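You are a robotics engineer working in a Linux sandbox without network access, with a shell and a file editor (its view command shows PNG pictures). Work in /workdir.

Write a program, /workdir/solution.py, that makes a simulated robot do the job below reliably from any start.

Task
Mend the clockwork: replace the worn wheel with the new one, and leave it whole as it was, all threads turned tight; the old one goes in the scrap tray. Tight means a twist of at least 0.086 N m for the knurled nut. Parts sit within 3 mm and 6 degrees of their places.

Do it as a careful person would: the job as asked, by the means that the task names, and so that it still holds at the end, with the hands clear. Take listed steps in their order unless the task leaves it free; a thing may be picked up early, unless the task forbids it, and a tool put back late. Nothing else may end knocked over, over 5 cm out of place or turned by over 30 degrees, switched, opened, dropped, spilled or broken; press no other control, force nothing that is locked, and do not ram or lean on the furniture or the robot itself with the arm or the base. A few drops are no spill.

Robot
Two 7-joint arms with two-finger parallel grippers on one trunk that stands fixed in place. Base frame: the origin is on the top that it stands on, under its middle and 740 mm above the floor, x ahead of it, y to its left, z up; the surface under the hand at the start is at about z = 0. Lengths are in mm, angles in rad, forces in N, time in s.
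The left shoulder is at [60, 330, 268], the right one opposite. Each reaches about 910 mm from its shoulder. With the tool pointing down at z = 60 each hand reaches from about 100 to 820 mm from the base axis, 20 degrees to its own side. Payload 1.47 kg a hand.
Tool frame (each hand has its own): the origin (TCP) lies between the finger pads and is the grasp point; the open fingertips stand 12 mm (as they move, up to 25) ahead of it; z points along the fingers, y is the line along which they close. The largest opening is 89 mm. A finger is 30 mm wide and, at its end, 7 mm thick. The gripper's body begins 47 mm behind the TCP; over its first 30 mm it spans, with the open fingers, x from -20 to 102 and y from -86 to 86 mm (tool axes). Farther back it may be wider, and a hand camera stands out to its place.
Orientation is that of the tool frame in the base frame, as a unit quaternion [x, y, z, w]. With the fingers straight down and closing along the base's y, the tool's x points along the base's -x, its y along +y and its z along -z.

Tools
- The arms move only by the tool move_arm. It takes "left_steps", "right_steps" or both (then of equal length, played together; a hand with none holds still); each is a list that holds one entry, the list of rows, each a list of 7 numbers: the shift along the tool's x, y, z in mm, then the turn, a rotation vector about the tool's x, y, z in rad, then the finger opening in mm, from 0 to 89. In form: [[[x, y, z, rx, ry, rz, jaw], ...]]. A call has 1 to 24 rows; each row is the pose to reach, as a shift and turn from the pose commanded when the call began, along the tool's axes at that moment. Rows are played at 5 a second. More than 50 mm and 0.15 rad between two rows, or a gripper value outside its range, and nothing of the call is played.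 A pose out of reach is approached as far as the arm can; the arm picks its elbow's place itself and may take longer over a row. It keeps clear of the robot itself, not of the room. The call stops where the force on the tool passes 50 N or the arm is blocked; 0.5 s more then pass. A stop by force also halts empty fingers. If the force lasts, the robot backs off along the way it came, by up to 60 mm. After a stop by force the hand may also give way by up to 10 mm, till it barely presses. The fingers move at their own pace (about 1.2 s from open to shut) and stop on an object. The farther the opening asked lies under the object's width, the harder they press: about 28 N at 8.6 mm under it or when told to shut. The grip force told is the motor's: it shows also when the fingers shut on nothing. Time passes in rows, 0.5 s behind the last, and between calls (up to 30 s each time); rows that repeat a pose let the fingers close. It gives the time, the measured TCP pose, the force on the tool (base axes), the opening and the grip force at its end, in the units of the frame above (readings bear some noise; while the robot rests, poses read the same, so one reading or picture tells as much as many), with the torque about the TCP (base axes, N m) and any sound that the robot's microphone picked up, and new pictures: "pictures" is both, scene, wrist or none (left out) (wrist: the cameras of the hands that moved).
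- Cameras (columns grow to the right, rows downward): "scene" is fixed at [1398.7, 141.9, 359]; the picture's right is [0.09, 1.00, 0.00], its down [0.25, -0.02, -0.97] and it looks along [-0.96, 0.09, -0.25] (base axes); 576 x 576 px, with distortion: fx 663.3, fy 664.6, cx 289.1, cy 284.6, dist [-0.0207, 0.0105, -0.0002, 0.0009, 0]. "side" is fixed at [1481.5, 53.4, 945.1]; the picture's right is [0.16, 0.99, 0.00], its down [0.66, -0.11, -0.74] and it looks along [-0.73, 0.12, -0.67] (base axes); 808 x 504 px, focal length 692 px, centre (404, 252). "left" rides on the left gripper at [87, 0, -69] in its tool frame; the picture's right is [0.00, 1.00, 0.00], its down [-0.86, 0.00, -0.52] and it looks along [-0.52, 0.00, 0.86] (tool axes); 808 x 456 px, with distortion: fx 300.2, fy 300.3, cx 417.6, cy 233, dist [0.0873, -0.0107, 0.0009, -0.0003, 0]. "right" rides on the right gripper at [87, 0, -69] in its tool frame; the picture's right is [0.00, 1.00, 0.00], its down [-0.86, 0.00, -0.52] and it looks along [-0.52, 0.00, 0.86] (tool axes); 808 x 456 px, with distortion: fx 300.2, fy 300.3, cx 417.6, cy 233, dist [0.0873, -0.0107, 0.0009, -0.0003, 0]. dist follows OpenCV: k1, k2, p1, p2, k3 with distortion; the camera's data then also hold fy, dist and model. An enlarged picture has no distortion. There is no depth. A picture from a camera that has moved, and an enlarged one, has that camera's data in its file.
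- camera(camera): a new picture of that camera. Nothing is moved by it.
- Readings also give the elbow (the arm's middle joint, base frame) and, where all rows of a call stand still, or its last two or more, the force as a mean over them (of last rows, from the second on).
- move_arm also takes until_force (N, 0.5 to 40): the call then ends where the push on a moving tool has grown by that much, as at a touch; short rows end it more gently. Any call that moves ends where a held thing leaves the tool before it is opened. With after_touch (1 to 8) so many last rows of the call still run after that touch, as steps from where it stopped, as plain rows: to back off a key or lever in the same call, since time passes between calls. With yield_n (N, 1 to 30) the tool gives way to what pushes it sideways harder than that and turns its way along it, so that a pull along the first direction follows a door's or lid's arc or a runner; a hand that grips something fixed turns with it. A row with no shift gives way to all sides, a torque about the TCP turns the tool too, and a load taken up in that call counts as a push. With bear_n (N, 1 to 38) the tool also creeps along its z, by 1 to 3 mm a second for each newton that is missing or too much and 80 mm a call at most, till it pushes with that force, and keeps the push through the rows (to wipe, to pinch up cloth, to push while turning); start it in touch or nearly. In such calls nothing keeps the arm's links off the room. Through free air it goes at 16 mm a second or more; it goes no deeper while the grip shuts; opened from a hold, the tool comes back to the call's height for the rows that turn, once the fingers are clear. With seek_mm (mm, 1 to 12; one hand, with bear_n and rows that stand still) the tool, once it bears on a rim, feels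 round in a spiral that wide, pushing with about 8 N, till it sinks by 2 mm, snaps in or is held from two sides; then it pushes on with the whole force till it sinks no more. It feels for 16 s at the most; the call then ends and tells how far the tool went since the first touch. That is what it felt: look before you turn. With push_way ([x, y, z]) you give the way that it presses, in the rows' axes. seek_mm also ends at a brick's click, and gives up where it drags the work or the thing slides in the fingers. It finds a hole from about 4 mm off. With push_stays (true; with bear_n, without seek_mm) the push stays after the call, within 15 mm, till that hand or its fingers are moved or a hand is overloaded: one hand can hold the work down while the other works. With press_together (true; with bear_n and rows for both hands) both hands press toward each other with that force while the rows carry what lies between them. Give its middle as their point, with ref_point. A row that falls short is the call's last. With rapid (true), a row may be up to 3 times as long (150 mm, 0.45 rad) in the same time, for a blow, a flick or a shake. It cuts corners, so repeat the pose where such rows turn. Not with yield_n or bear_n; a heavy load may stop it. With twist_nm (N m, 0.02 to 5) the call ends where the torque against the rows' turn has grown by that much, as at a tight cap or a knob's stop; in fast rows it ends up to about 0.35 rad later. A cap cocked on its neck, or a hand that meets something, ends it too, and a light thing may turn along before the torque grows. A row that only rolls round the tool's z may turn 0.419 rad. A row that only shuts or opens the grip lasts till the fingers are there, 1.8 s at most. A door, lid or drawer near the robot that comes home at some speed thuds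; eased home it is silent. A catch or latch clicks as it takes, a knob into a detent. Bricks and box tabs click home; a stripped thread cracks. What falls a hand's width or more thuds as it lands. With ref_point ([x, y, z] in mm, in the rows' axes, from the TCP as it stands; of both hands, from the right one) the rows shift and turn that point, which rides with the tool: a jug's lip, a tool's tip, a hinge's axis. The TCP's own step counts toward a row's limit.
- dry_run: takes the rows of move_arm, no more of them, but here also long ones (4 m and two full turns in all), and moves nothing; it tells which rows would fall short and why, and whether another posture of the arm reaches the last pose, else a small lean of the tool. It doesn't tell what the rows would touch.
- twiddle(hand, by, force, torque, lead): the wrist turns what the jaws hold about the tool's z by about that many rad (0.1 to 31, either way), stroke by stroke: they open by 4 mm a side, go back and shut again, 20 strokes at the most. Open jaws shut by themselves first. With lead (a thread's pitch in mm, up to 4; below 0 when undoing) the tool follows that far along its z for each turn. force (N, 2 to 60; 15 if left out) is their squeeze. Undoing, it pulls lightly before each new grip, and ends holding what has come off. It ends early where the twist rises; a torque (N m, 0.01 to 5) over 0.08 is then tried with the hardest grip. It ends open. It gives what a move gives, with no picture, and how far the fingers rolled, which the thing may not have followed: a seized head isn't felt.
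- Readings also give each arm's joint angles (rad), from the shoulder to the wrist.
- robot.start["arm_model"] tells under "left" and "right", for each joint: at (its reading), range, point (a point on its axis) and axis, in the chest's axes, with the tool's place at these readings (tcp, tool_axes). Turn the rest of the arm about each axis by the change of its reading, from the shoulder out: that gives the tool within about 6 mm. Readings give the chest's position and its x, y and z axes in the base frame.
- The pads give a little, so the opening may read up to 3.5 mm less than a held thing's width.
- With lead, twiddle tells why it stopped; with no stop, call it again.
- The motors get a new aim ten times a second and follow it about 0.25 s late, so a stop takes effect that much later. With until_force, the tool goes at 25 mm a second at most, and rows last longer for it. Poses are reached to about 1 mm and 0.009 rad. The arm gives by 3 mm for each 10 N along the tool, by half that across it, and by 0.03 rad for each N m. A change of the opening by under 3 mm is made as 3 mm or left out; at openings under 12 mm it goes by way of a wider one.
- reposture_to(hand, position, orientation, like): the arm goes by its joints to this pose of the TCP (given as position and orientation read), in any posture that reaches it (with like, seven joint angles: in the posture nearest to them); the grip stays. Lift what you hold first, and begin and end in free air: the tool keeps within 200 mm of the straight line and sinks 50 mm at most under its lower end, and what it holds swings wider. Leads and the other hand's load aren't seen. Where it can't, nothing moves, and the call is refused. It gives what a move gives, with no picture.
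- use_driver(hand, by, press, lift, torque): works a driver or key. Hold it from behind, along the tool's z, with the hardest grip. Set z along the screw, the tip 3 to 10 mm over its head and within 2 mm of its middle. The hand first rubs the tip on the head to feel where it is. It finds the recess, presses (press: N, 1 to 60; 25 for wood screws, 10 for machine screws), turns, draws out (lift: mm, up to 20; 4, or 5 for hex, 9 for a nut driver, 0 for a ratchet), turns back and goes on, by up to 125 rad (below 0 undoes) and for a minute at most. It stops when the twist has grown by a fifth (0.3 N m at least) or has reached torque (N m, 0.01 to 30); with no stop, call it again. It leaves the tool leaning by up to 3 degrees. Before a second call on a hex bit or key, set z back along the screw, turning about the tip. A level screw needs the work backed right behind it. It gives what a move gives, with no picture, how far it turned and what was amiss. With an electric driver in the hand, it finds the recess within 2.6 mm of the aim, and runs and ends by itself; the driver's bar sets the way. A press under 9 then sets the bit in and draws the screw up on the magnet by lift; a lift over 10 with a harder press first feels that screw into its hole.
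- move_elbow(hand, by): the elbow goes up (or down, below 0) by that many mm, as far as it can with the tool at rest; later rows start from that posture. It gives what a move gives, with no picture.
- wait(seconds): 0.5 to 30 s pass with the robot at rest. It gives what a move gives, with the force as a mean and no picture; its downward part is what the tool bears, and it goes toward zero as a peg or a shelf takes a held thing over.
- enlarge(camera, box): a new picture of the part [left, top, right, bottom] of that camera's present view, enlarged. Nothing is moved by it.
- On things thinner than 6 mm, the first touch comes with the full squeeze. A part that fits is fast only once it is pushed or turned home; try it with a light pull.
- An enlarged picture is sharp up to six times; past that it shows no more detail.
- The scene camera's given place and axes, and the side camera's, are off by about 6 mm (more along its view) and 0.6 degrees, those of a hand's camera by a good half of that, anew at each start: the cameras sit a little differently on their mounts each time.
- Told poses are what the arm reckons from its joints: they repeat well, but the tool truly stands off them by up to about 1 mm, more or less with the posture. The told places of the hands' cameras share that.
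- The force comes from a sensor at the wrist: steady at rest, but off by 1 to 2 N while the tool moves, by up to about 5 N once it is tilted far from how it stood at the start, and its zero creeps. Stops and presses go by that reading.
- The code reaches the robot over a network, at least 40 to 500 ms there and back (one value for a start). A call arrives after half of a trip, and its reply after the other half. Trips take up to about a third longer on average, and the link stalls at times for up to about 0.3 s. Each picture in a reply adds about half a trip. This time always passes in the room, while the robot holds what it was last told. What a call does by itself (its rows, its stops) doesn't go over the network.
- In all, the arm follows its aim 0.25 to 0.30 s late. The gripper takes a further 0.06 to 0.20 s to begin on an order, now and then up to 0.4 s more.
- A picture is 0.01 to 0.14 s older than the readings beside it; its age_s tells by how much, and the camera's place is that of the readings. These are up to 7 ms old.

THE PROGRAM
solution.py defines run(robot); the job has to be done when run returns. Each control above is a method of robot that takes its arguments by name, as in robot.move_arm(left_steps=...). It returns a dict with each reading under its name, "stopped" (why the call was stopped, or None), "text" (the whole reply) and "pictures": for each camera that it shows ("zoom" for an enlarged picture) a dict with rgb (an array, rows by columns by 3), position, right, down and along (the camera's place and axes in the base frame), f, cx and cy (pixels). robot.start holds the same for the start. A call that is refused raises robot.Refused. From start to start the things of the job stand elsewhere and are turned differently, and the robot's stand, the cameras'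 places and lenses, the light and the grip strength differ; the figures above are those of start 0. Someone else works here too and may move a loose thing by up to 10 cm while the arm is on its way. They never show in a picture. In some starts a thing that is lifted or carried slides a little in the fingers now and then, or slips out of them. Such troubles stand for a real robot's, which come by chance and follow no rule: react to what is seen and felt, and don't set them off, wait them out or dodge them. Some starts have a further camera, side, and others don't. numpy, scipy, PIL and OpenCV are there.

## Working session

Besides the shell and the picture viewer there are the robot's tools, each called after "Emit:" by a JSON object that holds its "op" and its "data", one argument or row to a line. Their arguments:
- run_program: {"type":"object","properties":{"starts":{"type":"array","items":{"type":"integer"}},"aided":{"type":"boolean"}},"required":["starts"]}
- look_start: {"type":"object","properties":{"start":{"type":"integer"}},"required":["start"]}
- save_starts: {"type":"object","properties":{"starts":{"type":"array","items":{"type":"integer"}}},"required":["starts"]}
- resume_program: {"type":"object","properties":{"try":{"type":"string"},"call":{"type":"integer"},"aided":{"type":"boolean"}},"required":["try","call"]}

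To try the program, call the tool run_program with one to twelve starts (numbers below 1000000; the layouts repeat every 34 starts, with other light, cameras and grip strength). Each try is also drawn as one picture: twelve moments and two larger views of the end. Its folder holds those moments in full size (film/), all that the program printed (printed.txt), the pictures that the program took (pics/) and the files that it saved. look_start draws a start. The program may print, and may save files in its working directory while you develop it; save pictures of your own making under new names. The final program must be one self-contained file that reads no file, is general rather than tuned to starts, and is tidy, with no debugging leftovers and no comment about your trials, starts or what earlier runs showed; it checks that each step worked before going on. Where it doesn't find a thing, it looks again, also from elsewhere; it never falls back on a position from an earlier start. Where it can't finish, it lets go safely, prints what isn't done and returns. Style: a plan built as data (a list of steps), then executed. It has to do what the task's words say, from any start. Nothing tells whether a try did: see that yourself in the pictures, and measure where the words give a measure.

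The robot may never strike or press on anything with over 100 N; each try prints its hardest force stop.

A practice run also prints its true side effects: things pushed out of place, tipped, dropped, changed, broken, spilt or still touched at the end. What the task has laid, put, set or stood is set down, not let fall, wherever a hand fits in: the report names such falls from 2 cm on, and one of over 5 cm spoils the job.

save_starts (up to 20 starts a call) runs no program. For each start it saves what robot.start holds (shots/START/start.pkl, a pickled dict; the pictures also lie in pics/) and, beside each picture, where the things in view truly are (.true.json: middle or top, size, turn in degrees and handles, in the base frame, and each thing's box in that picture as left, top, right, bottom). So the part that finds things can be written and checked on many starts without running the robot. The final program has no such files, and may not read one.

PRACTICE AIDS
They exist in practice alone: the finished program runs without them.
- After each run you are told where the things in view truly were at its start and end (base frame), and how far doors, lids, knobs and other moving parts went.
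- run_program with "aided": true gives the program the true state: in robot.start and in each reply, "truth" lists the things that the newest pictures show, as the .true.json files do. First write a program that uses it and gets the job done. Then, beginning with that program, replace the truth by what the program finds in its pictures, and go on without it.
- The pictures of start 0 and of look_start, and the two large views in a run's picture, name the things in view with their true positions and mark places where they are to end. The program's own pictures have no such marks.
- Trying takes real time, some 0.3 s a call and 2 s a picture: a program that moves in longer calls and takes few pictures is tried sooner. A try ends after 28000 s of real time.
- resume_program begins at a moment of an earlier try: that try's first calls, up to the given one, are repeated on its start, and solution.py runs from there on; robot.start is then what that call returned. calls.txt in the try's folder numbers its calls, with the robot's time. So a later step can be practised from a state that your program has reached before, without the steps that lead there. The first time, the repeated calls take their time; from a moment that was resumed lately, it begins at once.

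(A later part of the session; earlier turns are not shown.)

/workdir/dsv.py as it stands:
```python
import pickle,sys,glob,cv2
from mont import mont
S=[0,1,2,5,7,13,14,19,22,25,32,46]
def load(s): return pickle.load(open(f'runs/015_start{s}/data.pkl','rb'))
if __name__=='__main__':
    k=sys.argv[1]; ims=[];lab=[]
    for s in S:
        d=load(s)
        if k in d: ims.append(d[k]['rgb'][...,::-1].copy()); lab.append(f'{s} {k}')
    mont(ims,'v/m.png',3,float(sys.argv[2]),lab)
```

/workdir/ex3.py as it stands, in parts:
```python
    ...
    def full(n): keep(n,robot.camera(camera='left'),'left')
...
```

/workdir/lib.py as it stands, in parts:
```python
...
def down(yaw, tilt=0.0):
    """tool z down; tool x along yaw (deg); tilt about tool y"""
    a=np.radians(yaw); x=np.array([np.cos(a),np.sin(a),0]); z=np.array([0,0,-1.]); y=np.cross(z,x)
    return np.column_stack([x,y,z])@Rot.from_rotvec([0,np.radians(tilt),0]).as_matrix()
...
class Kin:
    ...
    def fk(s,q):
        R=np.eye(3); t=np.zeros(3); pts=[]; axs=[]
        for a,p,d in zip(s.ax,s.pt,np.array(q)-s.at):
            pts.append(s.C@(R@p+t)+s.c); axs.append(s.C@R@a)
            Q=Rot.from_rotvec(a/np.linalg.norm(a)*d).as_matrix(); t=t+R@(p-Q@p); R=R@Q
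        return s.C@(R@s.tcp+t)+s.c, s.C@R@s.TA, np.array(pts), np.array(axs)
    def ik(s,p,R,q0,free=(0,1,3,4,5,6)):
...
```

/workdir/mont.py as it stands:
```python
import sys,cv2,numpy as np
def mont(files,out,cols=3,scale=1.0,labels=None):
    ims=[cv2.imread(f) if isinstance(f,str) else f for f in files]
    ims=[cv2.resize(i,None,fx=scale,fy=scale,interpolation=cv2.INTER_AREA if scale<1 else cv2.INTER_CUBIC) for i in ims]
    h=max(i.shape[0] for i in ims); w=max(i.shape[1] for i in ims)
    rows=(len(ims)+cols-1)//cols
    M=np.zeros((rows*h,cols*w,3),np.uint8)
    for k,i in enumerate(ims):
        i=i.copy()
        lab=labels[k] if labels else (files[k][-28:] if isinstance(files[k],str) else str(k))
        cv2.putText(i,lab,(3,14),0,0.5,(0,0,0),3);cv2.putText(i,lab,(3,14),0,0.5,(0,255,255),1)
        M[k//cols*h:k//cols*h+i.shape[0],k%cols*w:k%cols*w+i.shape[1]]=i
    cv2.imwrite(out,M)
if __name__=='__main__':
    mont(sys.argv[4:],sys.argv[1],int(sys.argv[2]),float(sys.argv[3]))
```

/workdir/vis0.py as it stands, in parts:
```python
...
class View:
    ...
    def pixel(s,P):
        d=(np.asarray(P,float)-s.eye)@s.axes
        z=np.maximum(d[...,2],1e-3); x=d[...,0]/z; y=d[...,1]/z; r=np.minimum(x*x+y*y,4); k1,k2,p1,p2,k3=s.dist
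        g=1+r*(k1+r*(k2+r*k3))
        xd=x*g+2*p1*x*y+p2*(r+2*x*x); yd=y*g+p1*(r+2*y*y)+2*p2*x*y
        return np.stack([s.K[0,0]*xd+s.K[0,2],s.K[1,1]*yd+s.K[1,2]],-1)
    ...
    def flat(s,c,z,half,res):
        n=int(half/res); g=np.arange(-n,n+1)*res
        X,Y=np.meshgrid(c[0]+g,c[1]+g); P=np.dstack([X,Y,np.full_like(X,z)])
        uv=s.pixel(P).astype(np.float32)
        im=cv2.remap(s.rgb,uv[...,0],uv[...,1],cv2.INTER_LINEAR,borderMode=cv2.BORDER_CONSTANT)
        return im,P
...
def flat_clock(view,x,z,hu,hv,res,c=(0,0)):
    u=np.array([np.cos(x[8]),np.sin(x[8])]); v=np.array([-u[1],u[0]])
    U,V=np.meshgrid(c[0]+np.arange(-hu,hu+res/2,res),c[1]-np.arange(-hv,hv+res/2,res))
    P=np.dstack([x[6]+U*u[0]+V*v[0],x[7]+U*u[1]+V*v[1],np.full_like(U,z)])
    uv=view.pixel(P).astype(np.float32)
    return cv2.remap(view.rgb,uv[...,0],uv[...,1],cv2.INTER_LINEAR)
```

```bash
cd /workdir; python3 - <<'E'
from lib import *
import glob
np.set_printoptions(precision=2,suppress=True,linewidth=200)
st=pickle.load(open('shots/0/start.pkl','rb')); K=Kin(st,'left')
print(st['pictures']['left']['right'].tolist(),st['pictures']['left']['position'].tolist())
print(K.rng, K.pt, sep='\n')
for p in ([803,258,71],[780,260,71],[780,260,130],[750,260,71],[670,309,160],[670,309,119]):
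  for tilt in (0,10,15,20,25):
    az=np.arctan2(p[1]-330,p[0]-60); side=np.array([-np.sin(az),np.cos(az),0])
    R=Rot.from_rotvec(-side*np.radians(tilt)).as_matrix()@down(0)
    q,e=K.ik(np.array(p,float),R,[0,0.2,0,1.4,0,1.2,0]); pts=K.fk(q)[2]
    print(p,tilt,q,round(e,3),pts[3],R[:,2])
for n in list(range(34))+[46]:
    try: T=json.load(open(glob.glob(f'shots/{n}/pics/*scene.true.json')[0]))
    except Exception as e: continue
    T=T if isinstance(T,list) else T['things']
    g=lambda k:[t for t in T if t['name']==k and 'centre' in t]
    tr=g('scrap tray'); lf=g('clock leaflet')
    if tr and np.hypot(tr[0]['centre'][0]-60,tr[0]['centre'][1]-330)>670: print(n,tr[0]['centre'],tr[0]['yaw'],lf and (lf[0]['centre'],lf[0]['yaw']))
E
```

```text
[0.0013, 1.0, 0.0001] [296.6, 371.7, 355.0]
[[-3.05  3.05]
 [-2.02  2.06]
 [-3.05  3.05]
 [-0.05  3.16]
 [-3.05  3.05]
 [-1.66  3.11]
 [-3.05  3.05]]
[[ 60.  330.    0. ]
 [ 60.  330.    0. ]
 [-49.  184.8 230. ]
 [ -4.7 193.7 256.7]
 [316.5 335.5 264.4]
 [316.5 335.5 264.4]
 [383.4 371.8 167.4]]
[803, 258, 71] 0 [0.1  1.23 0.   0.56 0.   1.34 0.1 ] 0.075 [352.58 301.61 315.13] [ 0.  0. -1.]
[803, 258, 71] 10 [0.1  1.08 0.   0.89 0.   1.   0.1 ] 0.0 [341.45 302.69 361.16] [ 0.17 -0.02 -0.98]
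[803, 258, 71] 15 [0.1  0.98 0.   1.1  0.   0.8  0.1 ] 0.0 [330.92 303.71 388.66] [ 0.26 -0.02 -0.97]
[803, 258, 71] 20 [0.1  0.91 0.   1.26 0.   0.62 0.1 ] 0.0 [322.69 304.5  405.82] [ 0.34 -0.03 -0.94]
[803, 258, 71] 25 [0.1  0.87 0.   1.38 0.   0.46 0.1 ] 0.0 [316.6  305.09 416.95] [ 0.42 -0.04 -0.91]
[780, 260, 71] 0 [0.1  1.32 0.   0.4  0.   1.42 0.1 ] 0.001 [355.42 301.24 290.9 ] [ 0.  0. -1.]
[780, 260, 71] 10 [0.1  0.94 0.   1.13 0.   0.89 0.1 ] 0.0 [326.79 304.02 397.6 ] [ 0.17 -0.02 -0.98]
[780, 260, 71] 15 [0.1  0.87 0.   1.29 0.   0.72 0.1 ] 0.0 [317.14 304.96 416.  ] [ 0.26 -0.03 -0.97]
[780, 260, 71] 20 [0.1  0.82 0.   1.42 0.   0.55 0.1 ] 0.0 [309.57 305.69 428.56] [ 0.34 -0.03 -0.94]
[780, 260, 71] 25 [0.1  0.79 0.   1.52 0.   0.39 0.1 ] 0.0 [304.1  306.23 436.84] [ 0.42 -0.04 -0.91]
[780, 260, 130] 0 [0.1  1.13 0.   0.57 0.   1.43 0.1 ] 0.025 [346.37 302.12 344.48] [ 0.  0. -1.]
[780, 260, 130] 10 [0.1  0.88 0.   1.07 0.   1.02 0.1 ] 0.0 [317.63 304.91 415.14] [ 0.17 -0.02 -0.98]
[780, 260, 130] 15 [0.1  0.79 0.   1.25 0.   0.84 0.1 ] 0.0 [304.72 306.17 435.93] [ 0.26 -0.03 -0.97]
[780, 260, 130] 20 [0.1  0.74 0.   1.39 0.   0.67 0.1 ] 0.0 [294.36 307.18 450.26] [ 0.34 -0.03 -0.94]
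[780, 260, 130] 25 [0.1  0.69 0.   1.51 0.   0.51 0.1 ] 0.0 [286.4  307.95 460.15] [ 0.42 -0.04 -0.91]
[750, 260, 71] 0 [0.1  0.98 0.   1.01 0.   1.15 0.1 ] 0.0 [331.72 302.39 386.53] [ 0.  0. -1.]
[750, 260, 71] 10 [0.1  0.82 0.   1.36 0.   0.8  0.1 ] 0.0 [308.17 304.78 430.58] [ 0.17 -0.02 -0.98]
[750, 260, 71] 15 [0.1  0.76 0.   1.48 0.   0.63 0.1 ] 0.0 [299.27 305.68 443.56] [ 0.26 -0.03 -0.97]
[750, 260, 71] 20 [0.1  0.73 0.   1.59 0.   0.48 0.1 ] 0.0 [292.4  306.38 452.65] [ 0.34 -0.03 -0.94]
[750, 260, 71] 25 [0.1  0.7  0.   1.69 0.   0.32 0.1 ] 0.0 [287.68 306.86 458.51] [ 0.42 -0.04 -0.91]
[670, 309, 160] 0 [0.03 0.53 0.   1.51 0.   1.1  0.03] 0.0 [253.98 323.29 493.84] [ 0.  0. -1.]
[670, 309, 160] 10 [0.03 0.41 0.   1.75 0.   0.81 0.03] 0.0 [224.76 324.3  516.  ] [ 0.17 -0.01 -0.98]
[670, 309, 160] 15 [0.03 0.36 0.   1.86 0.   0.66 0.03] 0.0 [212.96 324.71 523.47] [ 0.26 -0.01 -0.97]
[670, 309, 160] 20 [0.04 0.33 0.   1.95 0.   0.52 0.03] 0.0 [203.35 325.05 528.99] [ 0.34 -0.01 -0.94]
[670, 309, 160] 25 [ 0.04  0.3   0.    2.04 -0.    0.37  0.03] 0.0 [196.22 325.29 532.79] [ 0.42 -0.01 -0.91]
[670, 309, 119] 0 [0.03 0.58 0.   1.56 0.   1.   0.03] 0.0 [263.85 322.95 484.96] [ 0.  0. -1.]
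[670, 309, 119] 10 [0.03 0.47 0.   1.79 0.   0.71 0.03] 0.0 [238.56 323.82 506.25] [ 0.17 -0.01 -0.98]
[670, 309, 119] 15 [0.03 0.43 0.   1.89 0.   0.56 0.03] 0.0 [228.76 324.16 513.3 ] [ 0.26 -0.01 -0.97]
[670, 309, 119] 20 [0.04 0.4  0.   1.98 0.   0.42 0.03] 0.0 [221.23 324.42 518.32] [ 0.34 -0.01 -0.94]
[670, 309, 119] 25 [ 0.04  0.38  0.    2.06 -0.    0.27  0.03] 0.0 [216.22 324.6  521.48] [ 0.42 -0.01 -0.91]
6 [732.0, 329.0, 23.0] 45.0 ([327.0, 489.0, 133.0], 44.0)
10 [732.0, 258.0, 23.0] 45.0 ([346.0, 438.0, 133.0], 41.0)
15 [732.0, 258.0, 23.0] 45.0 ([397.0, 466.0, 133.0], 28.0)
```

```bash
cd /workdir; cat >> vis0.py <<'E'
def find_rings(view,c,z,radii,reach,res,floor=0.06):
    im,P=view.flat(c,z,reach+max(radii)+4*res,res)
    f=cv2.GaussianBlur(np.log(im.astype(np.float32)+25),(0,0),1.0)
    gy,gx=np.gradient(f,axis=(0,1))
    n=(gx*gx+gy*gy).sum(2)+floor**2
    a=(gx*gx-gy*gy).sum(2)/n; b=2*(gx*gy).sum(2)/n
    k=int(max(radii)/res)+4; X,Y=np.meshgrid(np.arange(-k,k+1),np.arange(-k,k+1)); r=np.hypot(X,Y); t=2*np.arctan2(Y,X)
    w=0
    for R in radii:
        g=np.exp(-0.5*(r-R/res)**2); w=w+g/g.sum()/len(radii)
    sc=cv2.filter2D(a,-1,w*np.cos(t))+cv2.filter2D(b,-1,w*np.sin(t))
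    sc[:k]=sc[-k:]=0; sc[:,:k]=sc[:,-k:]=0
    i,j=np.unravel_index(sc.argmax(),sc.shape)
    W=np.maximum(sc[i-3:i+4,j-3:j+4]-0.85*sc[i,j],0)
    return (P[i-3:i+4,j-3:j+4]*W[...,None]).sum((0,1))/W.sum(),sc[i,j],sc,im
E
cat > t3.py <<'E'
from dsv import *
from vis0 import *
np.set_printoptions(precision=2,suppress=True,linewidth=200)
FIX=pickle.load(open('v/fix.pkl','rb'))
prof={'nut':[],'hub':[],'disc':[]}
def radial(view,c,z,rmax):
    r=np.arange(0.5,rmax,0.1); t=np.linspace(0,2*np.pi,90,endpoint=False)
    P=np.dstack([c[0]+np.outer(r,np.cos(t)),c[1]+np.outer(r,np.sin(t)),np.full((len(r),90),z)])
    uv=view.pixel(P).astype(np.float32); f=np.log(cv2.remap(view.rgb,uv[...,0],uv[...,1],cv2.INTER_LINEAR)+25.)
    return r,np.median(np.linalg.norm(np.gradient(f,axis=0),axis=2),axis=1)
for s in S:
    d=load(s); x=FIX[s]; u=np.array([np.cos(x[8]),np.sin(x[8])])
    v=View(d['nut'],x[:6]); e=x[6:8]-92*u
    p,sc,M,_=find_rings(v,e,106,[3,11.7],10,0.15); prof['nut'].append(radial(v,p,106,14))
    w=[t for t in d['survey']['truth'] if t['name']=='new wheel'][0]; z=w['foot_top_z'][1]; out=[]
    for k in ('wheel','wheel2'):
        v=View(d[k],x[:6]); q,s2,M,_=find_rings(v,w['centre'],z,[3.1,6.3],20,0.2); out+=[q[:2]-w['centre'][:2],round(s2,2)]
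        if k=='wheel2': prof['hub'].append(radial(v,q,z,9)); prof['disc'].append(radial(v,q,z-12,25))
    print(s,p[:2]-e,round(sc,2),out)
for k,L in prof.items():
    r=L[0][0]; m=np.mean([l[1] for l in L],0); print(k,[(round(r[i],1),round(m[i],3)) for i in range(1,len(r)-1) if m[i]>m[i-1] and m[i]>m[i+1] and m[i]>0.02])
E
python3 t3.py | sed 's/np.float[0-9]*//g; s/array//g'
```

```text
0 [-0.37 -0.15] 0.52 [([-0.3 , -0.61]), (0.64), ([-0.22, -0.69]), (0.57)]
1 [ 0.08 -0.02] 0.5 [([-1.43, -0.3 ]), (0.69), ([-1.35, -0.25]), (0.64)]
2 [-0.05 -0.53] 0.5 [([ 0.05, -0.17]), (0.66), ([-0.07, -0.27]), (0.61)]
5 [-0.08 -0.26] 0.5 [([-0.25, -0.28]), (0.64), ([-0.36, -0.24]), (0.61)]
7 [-0.09 -0.61] 0.51 [([-0.34, -0.17]), (0.63), ([-0.02, -0.24]), (0.61)]
13 [-0.07 -0.71] 0.53 [([-0.51,  0.19]), (0.7), ([-0.75, -0.01]), (0.69)]
14 [-0.48  0.36] 0.49 [([ 0.92, -0.92]), (0.61), ([ 0.92, -0.93]), (0.6)]
19 [-0.44 -0.38] 0.49 [([-0.19,  0.24]), (0.64), ([-0.67,  0.05]), (0.63)]
22 [-0.27 -0.69] 0.56 [([-1.02,  0.38]), (0.7), ([-0.9 ,  0.59]), (0.67)]
25 [-0.38 -0.22] 0.5 [([-0.06,  0.47]), (0.66), ([-0.44,  0.24]), (0.67)]
32 [-0.04 -0.68] 0.49 [([-0.21, -0.03]), (0.69), ([-0.19, -0.42]), (0.7)]
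46 [-0.16 -0.5 ] 0.49 [([0.23, 0.09]), (0.67), ([ 0.17, -0.02]), (0.66)]
nut [((0.8), (0.032)), ((1.1), (0.039)), ((1.4), (0.032)), ((2.8), (0.641)), ((11.9), (0.047))]
hub [((0.9), (0.036)), ((1.3), (0.038)), ((1.8), (0.072)), ((3.0), (0.335)), ((6.1), (0.197)), ((6.7), (0.111))]
disc [((0.9), (0.026)), ((1.2), (0.026)), ((1.6), (0.023)), ((6.5), (0.035)), ((7.7), (0.031)), ((8.5), (0.022)), ((17.1), (0.042)), ((17.4), (0.042)), ((22.5), (0.02)), ((24.0), (0.039))]
```

```bash
cd /workdir; cat > t4.py <<'E'
from dsv import *
from vis0 import *
FIX=pickle.load(open('v/fix.pkl','rb'))
ims=[]
for s in (0,5,19,14,22):
    d=load(s); x=FIX[s]; im=flat_clock(View(d['survey'],x[:6]),x,6,360,190,1.25,(-100,-80))
    f=cv2.GaussianBlur(im.astype(np.float32),(0,0),0.8); R,G,B=f[...,0],f[...,1],f[...,2]; T=R+G+B+20
    cm=lambda a,lo,hi: cv2.applyColorMap(np.clip((a-lo)/(hi-lo)*255,0,255).astype(np.uint8),cv2.COLORMAP_JET)
    ims+=[im[...,::-1].copy(),cm((R+G-2*B)/T,-0.1,0.8),cm((R-G)/T,-0.2,0.3)]
mont(ims,'v/m.png',3,1.0,['']*len(ims))
E
python3 t4.py
```

```text
(no output)
```

View /workdir/v/m.png

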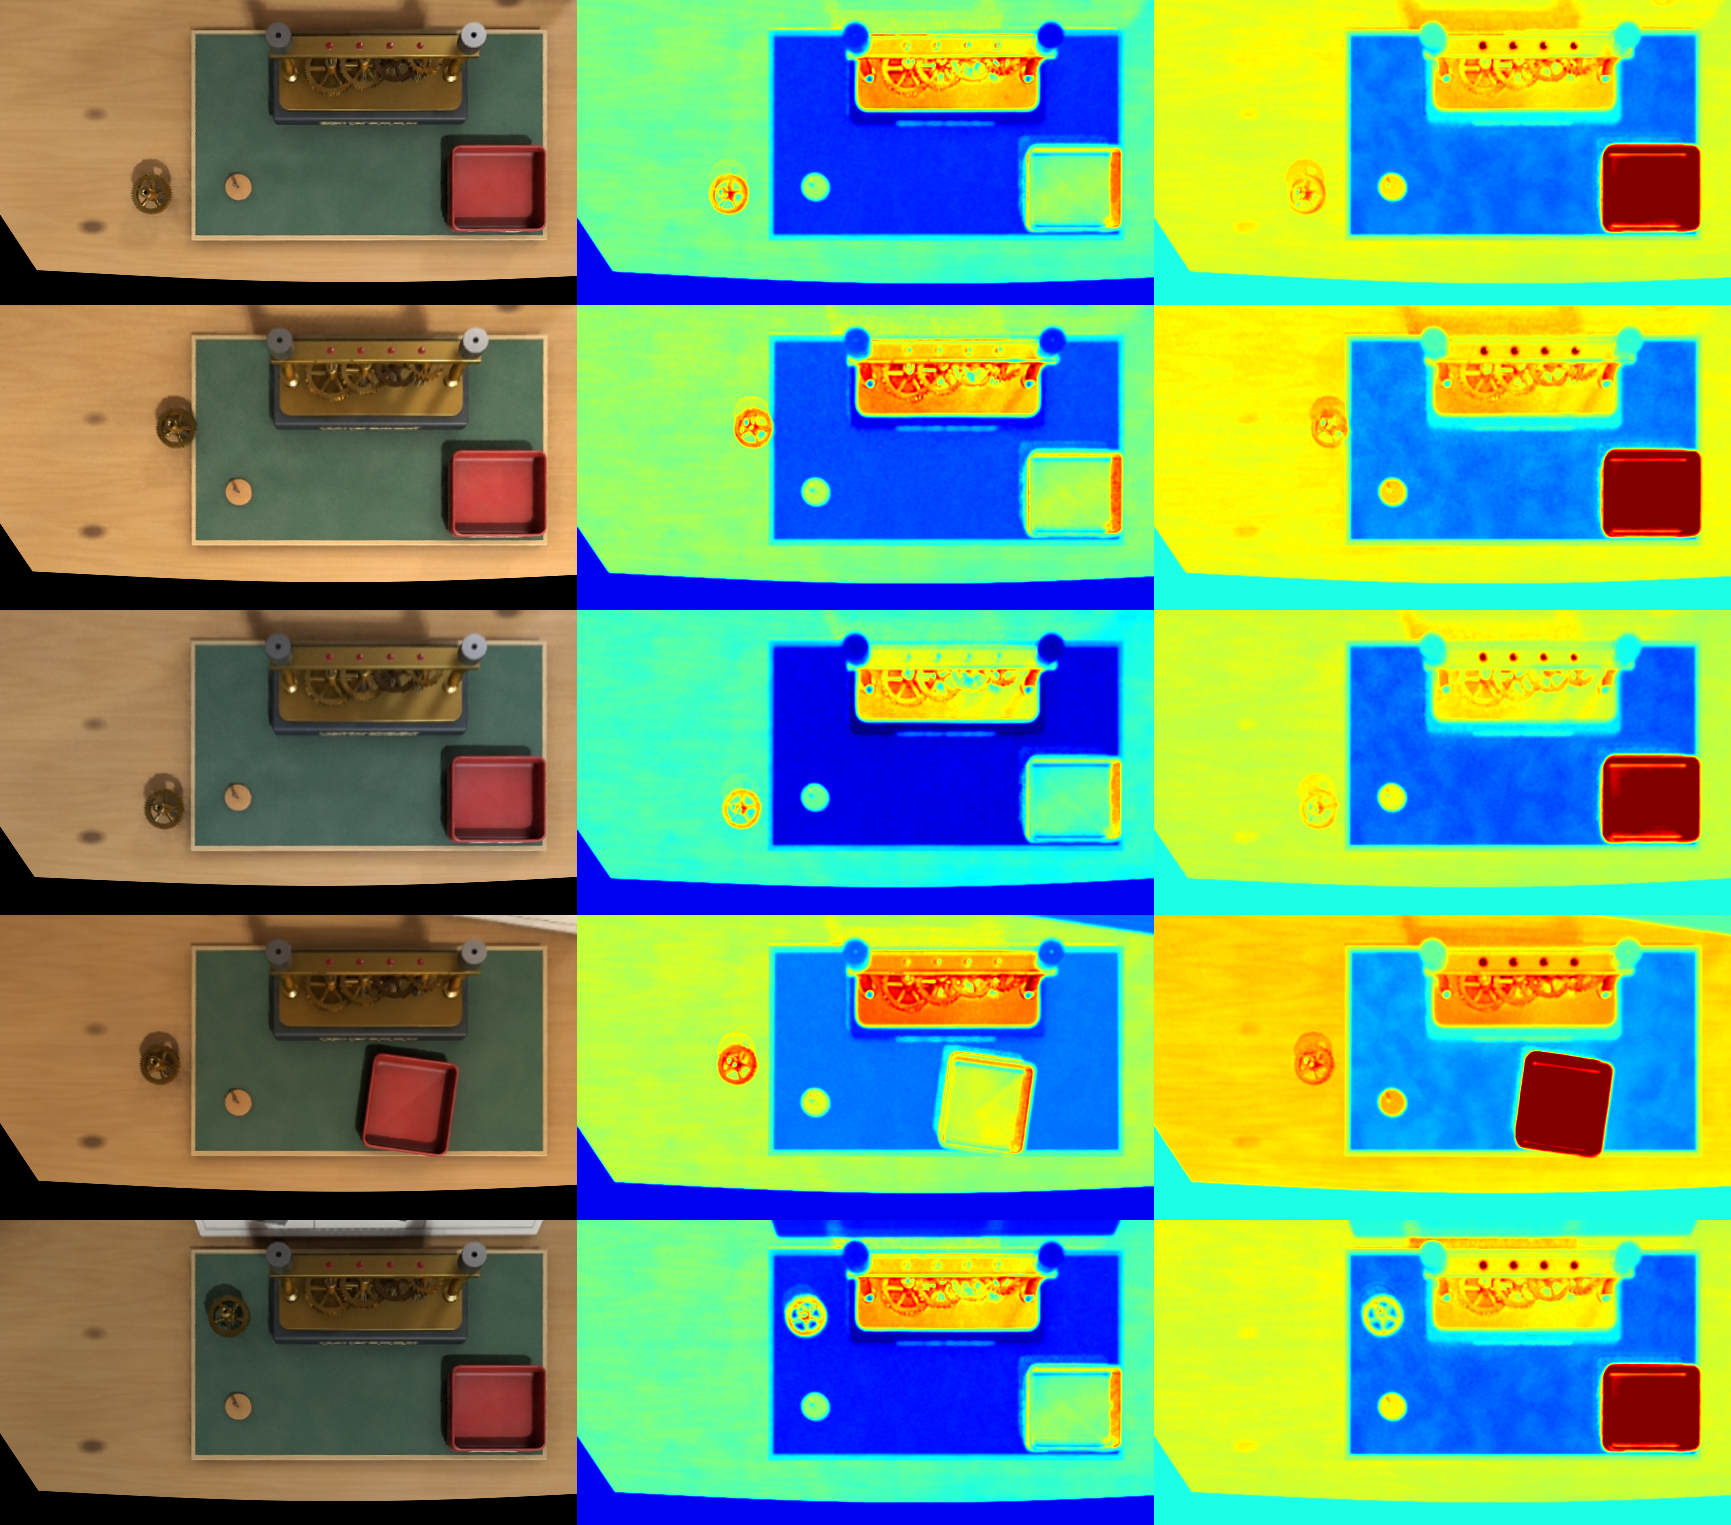

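```bash
cd /workdir; cat > t5.py <<'E'
from dsv import *
from vis0 import *
np.set_printoptions(precision=2,suppress=True,linewidth=220)
FIX=pickle.load(open('v/fix.pkl','rb'))
def col(v,x,u,w,z,h=4): return np.median(flat_clock(v,x,z,h,h,1,(u,w)).reshape(-1,3),0)
def ch(c): T=c.sum()+20; return np.array([(c[0]+c[1]-2*c[2])/T,(c[0]-c[1])/T,(c[0]+c[2]-2*c[1])/T,c.mean()/100])
for s in S:
    d=load(s); x=FIX[s]; v=View(d['survey'],x[:6])
    g=np.median(flat_clock(v,x,12,200,60,2,(0,-120)).reshape(-1,3),0)
    k=np.array([72,100,82])/g; k/=k.mean()
    C=[col(v,x,-330,-100,0,40),col(v,x,0,-32,36),col(v,x,-92,7,106,2),col(v,x,92,7,106,2),col(v,x,40,-44,30,1),g]
    print(s,g,*[ch(c*k) for c in C])
E
python3 t5.py
```

```text
0 [77. 94. 77.] [ 0.3   0.05 -0.07  1.4 ] [ 0.51  0.09 -0.13  0.65] [ 0.   -0.02 -0.03  0.84] [-0.04 -0.04 -0.03  1.82] [-0.06 -0.05 -0.04  0.59] [ 0.03 -0.1  -0.17  0.83]
1 [77. 87. 70.] [ 0.28  0.02 -0.1   1.36] [ 0.49  0.05 -0.17  0.6 ] [-0.01 -0.05 -0.06  0.89] [-0.06 -0.06 -0.06  2.11] [-0.08 -0.07 -0.07  0.61] [ 0.03 -0.1  -0.17  0.78]
2 [ 94. 110.  90.] [ 0.3   0.05 -0.08  1.61] [ 0.51  0.08 -0.14  0.8 ] [ 0.01 -0.02 -0.04  1.03] [-0.04 -0.04 -0.04  2.16] [-0.06 -0.05 -0.05  0.74] [ 0.03 -0.1  -0.17  0.98]
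5 [ 88. 105.  83.] [ 0.31  0.05 -0.08  1.51] [ 0.5   0.08 -0.13  0.73] [-0.   -0.02 -0.03  0.92] [-0.04 -0.04 -0.03  1.92] [-0.06 -0.04 -0.02  0.68] [ 0.03 -0.1  -0.17  0.92]
7 [81. 98. 83.] [ 0.3   0.05 -0.07  1.46] [ 0.51  0.08 -0.13  0.71] [ 0.01 -0.01 -0.03  0.87] [-0.02 -0.03 -0.04  1.65] [-0.05 -0.04 -0.04  0.64] [ 0.03 -0.1  -0.17  0.88]
13 [78. 92. 74.] [ 0.3   0.05 -0.08  1.36] [ 0.52  0.08 -0.14  0.63] [ 0.02 -0.02 -0.04  0.85] [-0.04 -0.04 -0.04  1.92] [-0.05 -0.05 -0.05  0.6 ] [ 0.03 -0.1  -0.17  0.81]
14 [72. 81. 60.] [ 0.3   0.05 -0.08  1.12] [ 0.52  0.07 -0.15  0.55] [-0.01 -0.03 -0.03  0.69] [-0.03 -0.03 -0.03  1.14] [-0.06 -0.05 -0.05  0.48] [ 0.03 -0.1  -0.17  0.71]
19 [72. 93. 82.] [ 0.31  0.06 -0.06  1.32] [ 0.49  0.08 -0.12  0.65] [ 0.01 -0.01 -0.03  0.81] [-0.02 -0.03 -0.03  1.72] [-0.06 -0.04 -0.03  0.6 ] [ 0.03 -0.1  -0.17  0.83]
22 [61. 78. 65.] [ 0.32  0.07 -0.06  1.09] [ 0.51  0.09 -0.12  0.57] [-0.   -0.01 -0.02  0.7 ] [-0.02 -0.02 -0.02  1.23] [-0.05 -0.04 -0.03  0.49] [ 0.03 -0.1  -0.16  0.68]
25 [ 91. 108.  91.] [ 0.29  0.04 -0.09  1.56] [ 0.5   0.07 -0.14  0.75] [ 0.01 -0.03 -0.04  0.89] [-0.04 -0.04 -0.05  1.67] [-0.07 -0.06 -0.05  0.7 ] [ 0.03 -0.1  -0.17  0.97]
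32 [81. 92. 77.] [ 0.28  0.03 -0.1   1.35] [ 0.48  0.05 -0.16  0.67] [-0.01 -0.04 -0.06  1.  ] [-0.05 -0.06 -0.06  1.95] [-0.09 -0.07 -0.06  0.6 ] [ 0.03 -0.1  -0.17  0.84]
46 [78. 95. 76.] [ 0.31  0.06 -0.07  1.27] [ 0.5   0.08 -0.13  0.68] [-0.   -0.02 -0.03  0.82] [-0.01 -0.02 -0.03  1.24] [-0.06 -0.04 -0.04  0.61] [ 0.03 -0.1  -0.17  0.83]
```

```bash
mkdir -p /workdir/src; cd /workdir; cat > src/a_sight.py <<'E'
"""Mend the clockwork: swap its worn wheel for the new one, with the left hand.

Lengths are in mm and angles in degrees. Places on the work are given in the
clockwork's frame: u runs along its bridge, v across it and away from the free
side of the board, z up from the table.
"""
from dataclasses import dataclass

import cv2
import numpy as np
from scipy.optimize import least_squares
from scipy.spatial.transform import Rotation

UP = np.array([0.0, 0.0, 1.0])

# The things on the table: half sizes and heights.
BOARD, BOARD_RIM, BOARD_TOP = np.array([220.0, 130.0]), 5.0, 12.0
BOARD_GREEN = np.array([76.0, 100.0, 80.0])
PLINTH = np.array([115.0, 50.0])
PLATE, PLATE_CORNER, PLATE_TOP = np.array([106.0, 40.0]), 12.0, 36.0
TRAY, TRAY_RIM, TRAY_FLOOR = np.array([55.0, 50.0]), 34.0, 16.0
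JEWELS, JEWEL_TOP = np.array([-45.0, -15.0, 15.0, 45.0]), 90.5


# ---------------------------------------------------------------- geometry

def turn_about(axis, degrees):
    return Rotation.from_rotvec(np.radians(degrees) * np.asarray(axis, float)).as_matrix()


def pointing_down(yaw):
    """The tool's axes with the fingers down and the camera's side towards yaw."""
    return turn_about(UP, yaw) @ np.diag([1.0, -1.0, -1.0])


def bearing(vector):
    return np.degrees(np.arctan2(vector[1], vector[0]))


def wrap(angle, period=360.0):
    return (angle + period / 2) % period - period / 2


def level_with(point, z):
    return np.array([point[0], point[1], z])


def apart(a, b):
    """The distance of two points, seen from above."""
    return float(np.hypot(a[0] - b[0], a[1] - b[1]))


class Frame:
    """A level frame on the table, its u axis along yaw."""

    def __init__(self, origin, yaw=0.0):
        self.origin, self.yaw, self.axes = level_with(origin, 0.0), yaw, turn_about(UP, yaw)

    def at(self, u, v, z):
        return self.origin + np.stack(np.broadcast_arrays(u, v, z), -1) @ self.axes.T

    def of(self, points):
        return (points - self.origin) @ self.axes

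    def beyond(self, points, half):
        """How far points lie outside a rectangle about the origin; below 0 inside."""
        return (np.abs(self.of(points)[..., :2]) - half).max(-1)


# ------------------------------------------------------------------- sight

class View:
    """A picture with its camera, corrected for the camera's mount and colour cast."""

    def __init__(self, picture, mount=np.zeros(6), gains=np.ones(3)):
        self.picture = picture
        self.rgb = (picture['rgb'] * gains).astype(np.float32)
        self.lens = np.array([[picture['f'], 0, picture['cx']],
                              [0, picture.get('fy', picture['f']), picture['cy']], [0, 0, 1.0]])
        self.dist = np.array(picture.get('dist', np.zeros(5)), float)
        self.remount(mount)

    def remount(self, mount):
        told = np.column_stack([self.picture[axis] for axis in ('right', 'down', 'along')])
        self.eye = self.picture['position'] + told @ mount[:3]
        self.axes = told @ Rotation.from_rotvec(mount[3:]).as_matrix()
        return self

    def pixels(self, points):
        local = (points - self.eye) @ self.axes
        x, y = np.moveaxis(local[..., :2] / np.maximum(local[..., 2:], 1e-3), -1, 0)
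        x, y = np.clip(x, -1.6, 1.6), np.clip(y, -1.2, 1.2)
        k1, k2, p1, p2, k3 = self.dist
        rr = x * x + y * y
        gain = 1 + rr * (k1 + rr * (k2 + rr * k3))
        bent = np.stack([x * gain + 2 * p1 * x * y + p2 * (rr + 2 * x * x),
                         y * gain + 2 * p2 * x * y + p1 * (rr + 2 * y * y)], -1)
        return bent * np.diag(self.lens)[:2] + self.lens[:2, 2]

    def on_plane(self, pixels, z):
        flat = cv2.undistortPoints(np.reshape(pixels, (-1, 1, 2)).astype(float), self.lens, self.dist)
        rays = np.c_[flat.reshape(-1, 2), np.ones(len(flat))] @ self.axes.T
        return self.eye + rays * ((z - self.eye[2]) / rays[:, 2:])

    def slide_to(self, point, z):
        """Where the line of sight through a point crosses the height z."""
        return self.eye + (point - self.eye) * (z - self.eye[2]) / (point[2] - self.eye[2])

    def sample(self, points):
        where = self.pixels(points).astype(np.float32)
        return Colours(cv2.remap(self.rgb, where[..., 0], where[..., 1], cv2.INTER_LINEAR))


class Colours:
    """What the pixels of a picture are made of, going by their hue."""

    def __init__(self, rgb):
        self.rgb = rgb
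        red, green, blue = np.moveaxis(cv2.GaussianBlur(rgb, (0, 0), 0.8), -1, 0)
        total = red + green + blue + 20
        self.seen = rgb.sum(-1) > 0
        self.light = (red + green + blue) / 3
        self.yellowness = (red + green - 2 * blue) / total
        self.redness = (red - green) / total
        self.purpleness = (red + blue - 2 * green) / total
        self.green = (self.redness < -0.025) & (self.purpleness < -0.075)
        self.crimson = self.purpleness > 0.13
        self.brass = (self.yellowness > 0.43) & (self.purpleness < 0.03)
        self.wood = (np.abs(self.yellowness - 0.32) < 0.11) & (np.abs(self.redness - 0.08) < 0.07)
        self.grey = self.seen & (np.abs(self.yellowness) < 0.13) & (np.abs(self.purpleness) < 0.06)


class Chart:
    """A picture redrawn from above, as if all that it shows lay at the height z."""

    def __init__(self, view, frame, z, half, res):
        self.frame, self.res = frame, res
        u, v = np.meshgrid(*[np.arange(-int(h / res), int(h / res) + 1) * res for h in half])
        self.points = frame.at(u, v, float(z))
        self.colours = view.sample(self.points)

    def grid(self, radius):
        steps = np.arange(-int(radius / self.res) - 1, int(radius / self.res) + 2) * self.res
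        return np.meshgrid(steps, steps)

    def match(self, values, kernel):
        return cv2.filter2D(values.astype(np.float32), -1, kernel.astype(np.float32),
                            borderType=cv2.BORDER_CONSTANT)

    def peak(self, score):
        row, column = np.unravel_index(score.argmax(), score.shape)
        near = np.s_[max(row - 3, 0):row + 4, max(column - 3, 0):column + 4]
        weight = np.maximum(score[near] - score.max() + 0.15 * abs(score.max()), 0) + 1e-9
        return (self.points[near] * weight[..., None]).sum((0, 1)) / weight.sum(), float(score.max())

    def find_box(self, evidence, half, band, turns):
        """The rectangle with most evidence just inside its outline and least just outside."""
        u, v = self.grid(np.hypot(*(half + band)))
        grid, found = np.dstack([u, v, 0 * u]), []
        for turn in turns:
            beyond = Frame((0, 0), turn).beyond(grid, half)
            kernel = -np.sign(beyond) * (np.abs(beyond) < band)
            centre, score = self.peak(self.match(evidence, kernel / np.abs(kernel).sum()))
            found.append((Frame(centre, self.frame.yaw + turn), score))
        return max(found, key=lambda box: box[1])


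def green_points(view):
    """Points of the table's reach, at the board's height, that are seen as green."""
    chart = Chart(view, Frame((550, 150)), BOARD_TOP, (500, 550), 2.0)
    green = cv2.morphologyEx(chart.colours.green.astype(np.uint8), cv2.MORPH_OPEN, np.ones((5, 5)))
    return chart.points[green > 0]


def find_board(view):
    points = green_points(view)
    if len(points) < 5000:
        return None
    centre, size, turn = cv2.minAreaRect(points[:, :2].astype(np.float32))
    if size[0] < size[1]:
        size, turn = size[::-1], turn + 90
    fits = np.abs(np.array(size) / 2 - (BOARD - BOARD_RIM)).max() < 12
    return Frame(centre, turn) if fits else None


def board_gains(view):
    """The colour gains that give the board its known green."""
    gains = BOARD_GREEN / np.median(view.sample(green_points(view)[::20, None]).rgb[:, 0], axis=0)
    return gains / gains.mean()


def find_plate(view, board):
    """The clockwork's frame, roughly, from its brass plate anywhere on the board."""
    chart = Chart(view, board, PLATE_TOP, BOARD + 80, 2.0)
    evidence = chart.colours.brass * 1.0 - chart.colours.grey
    plate, score = chart.find_box(evidence, PLATE, 5, np.arange(-45, 45, 1.5))
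    if score < 0.25:
        return None
    return plate if plate.of(board.origin)[1] < 0 else Frame(plate.origin, plate.yaw + 180)


def fit_plate(view, clock):
    """The clockwork's frame, exactly, from the plate's edges near where they should be."""
    along, across = np.arange(-92.0, 93, 2), np.arange(-27.0, 28, 1)
    sides = [np.c_[along, np.full(len(along), sign * PLATE[1]), 0 * along, 0 * along + sign] for sign in (-1, 1)]
    sides += [np.c_[np.full(len(across), sign * PLATE[0]), across, 0 * across + sign, 0 * across] for sign in (-1, 1)]
    outline, normal = np.split(np.vstack(sides), 2, axis=1)
    offsets = np.arange(-9, 9.01, 0.2)
    for reach in (6.0, 2.0):
        probes = outline[:, None] + offsets[:, None] * normal[:, None]
        colours = view.sample(clock.at(probes[..., 0], probes[..., 1], PLATE_TOP))
        warmth = colours.rgb[..., 0] - colours.rgb[..., 2]
        found = []
        for index, (line, yellow) in enumerate(zip(warmth, colours.yellowness)):
            edge = (yellow[:-24] > 0.38) & (np.abs(yellow[24:]) < 0.15) & colours.seen[index, 24:]
            edge &= np.abs(offsets[12:-12]) < reach
            if edge.any():
                at = int(np.median(np.flatnonzero(edge)))
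                part = line[at:at + 25]
                brass = np.clip((part - part[-4:].mean()) / max(part[:4].mean() - part[-4:].mean(), 1), 0, 1)
                found.append((index, offsets[at] + 0.2 * (brass.sum() - 0.5)))
        if len(found) < 40:
            return None
        index, offset = np.array(found).T
        at, way = outline[index.astype(int)], normal[index.astype(int)]
        model = np.c_[way, (at[:, 0] * way[:, 1] - at[:, 1] * way[:, 0]) / 100]
        fit = least_squares(lambda x: model @ x - offset, np.zeros(3), loss='cauchy', f_scale=0.4)
        clock = Frame(clock.at(fit.x[0], fit.x[1], 0.0), clock.yaw + np.degrees(fit.x[2] / 100))
    agreeing = model[np.abs(fit.fun) < 0.7]
    return clock if np.linalg.eigvalsh(agreeing.T @ agreeing).min() > 6 else None


def find_tray(view, near, reach):
    chart = Chart(view, Frame(near), TRAY_RIM, (reach + 80, reach + 80), 2.5)
    colours = chart.colours
    tray, score = chart.find_box(colours.crimson * 1.0 - (colours.green | colours.wood), TRAY, 16, range(0, 180, 5))
    return tray if score > 0.35 else None


def find_jewels(view, z, near, reach):
    """The pixels of the bridge's four jewels, in their order along it."""
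    crimson = Colours(view.rgb).crimson.astype(np.uint8)
    dots = []
    for contour in cv2.findContours(crimson, cv2.RETR_EXTERNAL, cv2.CHAIN_APPROX_NONE)[0]:
        hull = cv2.convexHull(contour)
        centre, radius = cv2.minEnclosingCircle(view.on_plane(hull, z)[:, :2].astype(np.float32))
        moments = cv2.moments(hull)
        if 1.2 < radius < 5.5 and moments['m00'] >= 1 and apart(centre, near) < reach + JEWELS[-1]:
            dots.append((moments['m10'] / moments['m00'], moments['m01'] / moments['m00']))
    if len(dots) < 4:
        return None
    points = view.on_plane(np.array(dots), z)
    for first in points:
        for last in points:
            if abs(apart(first, last) - np.ptp(JEWELS)) < 12:
                gaps = np.linalg.norm(np.linspace(first, last, 4)[:, None] - points, axis=2)
                if gaps.min(1).max() < 2.0:
                    return np.array(dots)[gaps.argmin(1)]
    return None


def find_rings(view, near, radii, reach):
    """The centre of concentric level edges of these radii, and how well they show (up to 1)."""
    chart = Chart(view, Frame(near), near[2], (reach + max(radii) + 1,) * 2, 0.2)
    shade = cv2.GaussianBlur(np.log(chart.colours.rgb + 25), (0, 0), 1.0)
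    along_v, along_u = np.gradient(shade, axis=(0, 1))
    slope = along_u + 1j * along_v
    edges = (slope ** 2).sum(-1) / ((np.abs(slope) ** 2).sum(-1) + 0.06 ** 2)
    u, v = chart.grid(max(radii) + 0.6)
    rings = [np.exp(-0.5 * ((np.hypot(u, v) - radius) / chart.res) ** 2) for radius in radii]
    kernel = np.mean([ring / ring.sum() for ring in rings], axis=0) * np.exp(2j * np.arctan2(v, u))
    return chart.peak(chart.match(edges.real, kernel.real) + chart.match(edges.imag, kernel.imag))


def fit_mount(sightings, clock):
    """The camera's true seat on the hand, from the jewels as seen in several views."""
    def misfit(x):
        wanted = Frame(x[6:8], x[8]).at(JEWELS, 0.0, JEWEL_TOP)
        gaps = [view.remount(x[:6]).on_plane(pixels, JEWEL_TOP) - wanted for view, pixels in sightings]
        return np.r_[np.ravel(gaps), x[:3] / 30, x[3:6] / 0.05]

    fit = least_squares(misfit, np.r_[np.zeros(6), clock.origin[:2], clock.yaw], x_scale='jac')
    return (fit.x[:6], Frame(fit.x[6:8], fit.x[8])) if np.abs(fit.fun).max() < 1.0 else None
E
cat > t6.py <<'E'
import sys,time,glob,json; sys.path.insert(0,'src')
from dsv import *
from a_sight import *
np.set_printoptions(precision=2,suppress=True,linewidth=220)
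for s in S:
    t0=time.time(); d=load(s); T={t['name']:t for t in d['survey']['truth']}; ck=np.array(T['clockwork']['centre'])
    v=View(d['survey']); b=find_board(v); g=board_gains(v); v=View(d['survey'],gains=g)
    p=find_plate(v,b); 
    sg=[]
    for k in range(6):
        w=View(d['cal%d'%k],gains=g); j=find_jewels(w,JEWEL_TOP,p.origin,25); P=p.of(w.on_plane(j,JEWEL_TOP)); sg.append((w,j[np.argsort(P[:,0])]))
    m,c=fit_mount(sg,p)
    out=[]
    for k in ('survey','calfull2','calfull3','wheelfull'):
        f=fit_plate(View(d[k],m,g),Frame(c.origin+[2,-3,0],c.yaw+1)); out.append(None if f is None else np.r_[c.of(f.origin)[:2],wrap(f.yaw-c.yaw)])
    v=View(d['survey'],m,g); b=find_board(v); tr=find_tray(v,b.origin,250)
    n,sc=find_rings(View(d['nut'],m,g),c.at(-92,0,106),[2.8],8)
    print(s,'board',c.of(b.origin)[:2],round(wrap(b.yaw-c.yaw,180),1),'coarse',c.of(p.origin)[:2],round(wrap(p.yaw-c.yaw),1),*out,'tray',tr.origin[:2]-T['scrap tray']['centre'][:2],wrap(tr.yaw-T['scrap tray']['yaw'],180),'nut',c.of(n)[:2],round(sc,2),round(time.time()-t0,1))
E
python3 t6.py
```

```text
0 board [  0.07 -60.09] 0.1 coarse [-2.1   4.89] -0.2 [ 0.14 -0.84  0.12] [-0.2   0.31 -0.05] [ 0.2  -0.51 -0.05] None tray [-2.33 -1.82] 0.0 nut [-92.33   0.11] 0.87 0.7
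1 board [ -0.13 -60.53] -0.1 coarse [-2.6  -4.77] 0.2 [ 0.15 -1.44 -0.06] [-0.23  0.22  0.03] [-0.22 -0.32 -0.05] None tray [-2.04 -1.1 ] 1.0 nut [-91.92  -0.1 ] 0.89 0.7
2 board [  1.96 -60.39] 0.1 coarse [0.71 2.19] 0.3 [ 1.26 -0.61  0.31] [-0.34  0.17 -0.06] [ 0.06 -0.36  0.05] None tray [-1.49 -2.36] 0.0 nut [-92.38  -0.35] 0.89 0.7
5 board [  0.13 -60.51] 0.1 coarse [4.42 1.63] 0.3 [ 0.61 -0.8   0.08] [-0.33  0.28 -0.05] [ 0.33 -0.53  0.  ] None tray [-1.37 -1.7 ] 0.0 nut [-92.2   -0.14] 0.88 0.7
7 board [ -0.51 -60.46] 0.2 coarse [-1.07  1.3 ] -0.4 [ 0.26 -1.49  0.03] [-0.08  0.33 -0.03] [ 0.   -0.56  0.01] None tray [-2.4  -3.02] 0.0 nut [-92.47  -0.41] 0.91 0.7
13 board [  0.15 -61.25] 0.2 coarse [ 2.66 -4.71] 0.2 [ 0.19 -1.62 -0.11] [-0.33  0.21 -0.02] [-0.08 -0.69  0.06] None tray [-2.38 -2.31] 0.0 nut [-92.5  -0.5] 0.89 0.7
14 board [  0.34 -61.35] 0.0 coarse [-0.83 -1.4 ] -0.2 [ 0.27 -1.75  0.1 ] [ 0.02  0.29 -0.1 ] [ 0.48 -0.63 -0.05] None tray [-0.02 -0.31] 3.0 nut [-92.04   0.59] 0.88 0.7
19 board [ -0.47 -61.09] 0.0 coarse [2.65 0.2 ] 0.0 [-0.02 -1.67 -0.06] [-0.02  0.1  -0.04] [-0.04 -0.9  -0.06] None tray [-1.47 -1.61] 0.0 nut [-92.54  -0.03] 0.88 0.6
22 board [  0.47 -59.79] 0.1 coarse [-0.94  5.72] 0.1 [ 0.19 -0.53  0.04] [ 0.08  0.2  -0.07] [ 0.17 -0.54  0.02] None tray [-2.2  -1.17] 0.0 nut [-92.65  -0.31] 0.88 0.7
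25 board [ -0.15 -61.  ] 0.0 coarse [0.24 2.1 ] 0.3 [-0.12 -1.17 -0.03] [ 0.04  0.09 -0.02] [-0.07 -0.52  0.05] None tray [-1.73 -0.1 ] 5.0 nut [-92.4    0.09] 0.9 0.6
32 board [  1.19 -60.76] 0.1 coarse [2.74 2.1 ] 0.6 [ 1.04 -1.3   0.  ] [ 0.15  0.3  -0.09] [ 0.1  -0.45 -0.03] None tray [-0.55 -0.75] 2.0 nut [-92.48  -0.47] 0.89 0.7
46 board [ -0.04 -60.95] 0.0 coarse [-0.2  0.3] 0.0 [ 0.51 -1.5  -0.15] [-0.21  0.2  -0.05] [-0.16 -0.62 -0.  ] None tray [-1.67 -2.69] 0.0 nut [-92.43  -0.25] 0.89 0.6
```

```bash
cd /workdir; cat > t7.py <<'E'
import sys,time,glob,json,pickle; sys.path.insert(0,'src')
from a_sight import *
np.set_printoptions(precision=0,suppress=True,linewidth=220)
for n in list(range(34))+[46]:
    try: st=pickle.load(open(f'shots/{n}/start.pkl','rb'))
    except Exception: continue
    T=[]
    for f in glob.glob(f'shots/{n}/pics/*.true.json'):
        t=json.load(open(f)); T+=t if isinstance(t,list) else t['things']
    b=np.array([t for t in T if t['name']=='green project board'][0]['centre'][:2])
    out=[]
    for k,p in st['pictures'].items():
        P=green_points(View(p)); out.append(f"{k}:{len(P)}"+(str(np.median(P[:,:2],0)-b) if len(P)>300 else ''))
    print(n,b,*out)
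E
python3 t7.py
```

```text
0 [647. 202.] scene:14161[-11. -64.] right:14065[-13. -72.] left:9937[-41. -80.] side:14646[  5. -62.]
1 [576. 202.] scene:12279[58.  4.] right:12585[-18. -62.] left:12730[  2. -48.] side:15108[ 12. -50.]
2 [612. 237.] scene:13420[ 12. -67.] right:12677[ -4. -59.] left:11727[  0. -63.] side:14202[ -4. -49.]
3 [506. 202.] scene:11441[ 24. -70.] right:12612[ 12. -56.] left:12983[ 12. -50.] side:14554[-10. -58.]
4 [576. 202.] scene:11048[ 36. -60.] right:14140[  4. -62.] left:10944[-10. -64.] side:14480[ 12. -58.]
5 [612. 166.] scene:13153[ 10. -64.] right:7543[  -6. -100.] left:11471[ 28. -60.] side:14952[ -2. -64.]
6 [576. 272.] scene:13895[-24. -62.] right:12269[-18. -72.] left:11591[  8. -70.] side:13574[ 16. -54.]
7 [470. 237.] scene:13107[-24. -49.] right:11683[ 22. -53.] left:12865[ 12. -55.] side:14700[  2. -59.]
8 [576. 202.] scene:12018[  6. -66.] right:14218[  2. -62.] left:12100[ -8. -70.] side:14645[ 16. -62.]
9 [506. 202.] scene:14664[ -4. -48.] right:14339[  0. -58.] left:12534[ 13. -70.] side:14339[ 18. -56.]
10 [576. 202.] scene:12778[ 48. -46.] right:14008[  2. -60.] left:11743[ -4. -72.] side:14775[ 12. -62.]
11 [647. 202.] scene:12823[  1. -64.] right:13364[  3. -62.] left:11245[ 17. -64.] side:13415[ -3. -52.]Traceback (most recent call last):
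  File "/workdir/t7.py", line 10, in <module>
    b=np.array([t for t in T if t['name']=='green project board'][0]['centre'][:2])
               ~~~~~~~~~~~~~~~~~~~~~~~~~~~~~~~~~~~~~~~~~~~~~~~~~~^^^
IndexError: list index out of range
```

```bash
cd /workdir; sed -i "s/    b=np.array(\[t for t in T if t\['name'\]=='green project board'\]\[0\]\['centre'\]\[:2\])/    if not T: continue\n    b=np.array([t for t in T if t['name']=='green project board'][0]['centre'][:2])/" t7.py; python3 t7.py | tail -22
```

```text
0 [647. 202.] scene:14161[-11. -64.] right:14065[-13. -72.] left:9937[-41. -80.] side:14646[  5. -62.]
1 [576. 202.] scene:12279[58.  4.] right:12585[-18. -62.] left:12730[  2. -48.] side:15108[ 12. -50.]
2 [612. 237.] scene:13420[ 12. -67.] right:12677[ -4. -59.] left:11727[  0. -63.] side:14202[ -4. -49.]
3 [506. 202.] scene:11441[ 24. -70.] right:12612[ 12. -56.] left:12983[ 12. -50.] side:14554[-10. -58.]
4 [576. 202.] scene:11048[ 36. -60.] right:14140[  4. -62.] left:10944[-10. -64.] side:14480[ 12. -58.]
5 [612. 166.] scene:13153[ 10. -64.] right:7543[  -6. -100.] left:11471[ 28. -60.] side:14952[ -2. -64.]
6 [576. 272.] scene:13895[-24. -62.] right:12269[-18. -72.] left:11591[  8. -70.] side:13574[ 16. -54.]
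7 [470. 237.] scene:13107[-24. -49.] right:11683[ 22. -53.] left:12865[ 12. -55.] side:14700[  2. -59.]
8 [576. 202.] scene:12018[  6. -66.] right:14218[  2. -62.] left:12100[ -8. -70.] side:14645[ 16. -62.]
9 [506. 202.] scene:14664[ -4. -48.] right:14339[  0. -58.] left:12534[ 13. -70.] side:14339[ 18. -56.]
10 [576. 202.] scene:12778[ 48. -46.] right:14008[  2. -60.] left:11743[ -4. -72.] side:14775[ 12. -62.]
11 [647. 202.] scene:12823[  1. -64.] right:13364[  3. -62.] left:11245[ 17. -64.] side:13415[ -3. -52.]Traceback (most recent call last):
  File "/workdir/t7.py", line 11, in <module>
    b=np.array([t for t in T if t['name']=='green project board'][0]['centre'][:2])
               ~~~~~~~~~~~~~~~~~~~~~~~~~~~~~~~~~~~~~~~~~~~~~~~~~~^^^
IndexError: list index out of range
```

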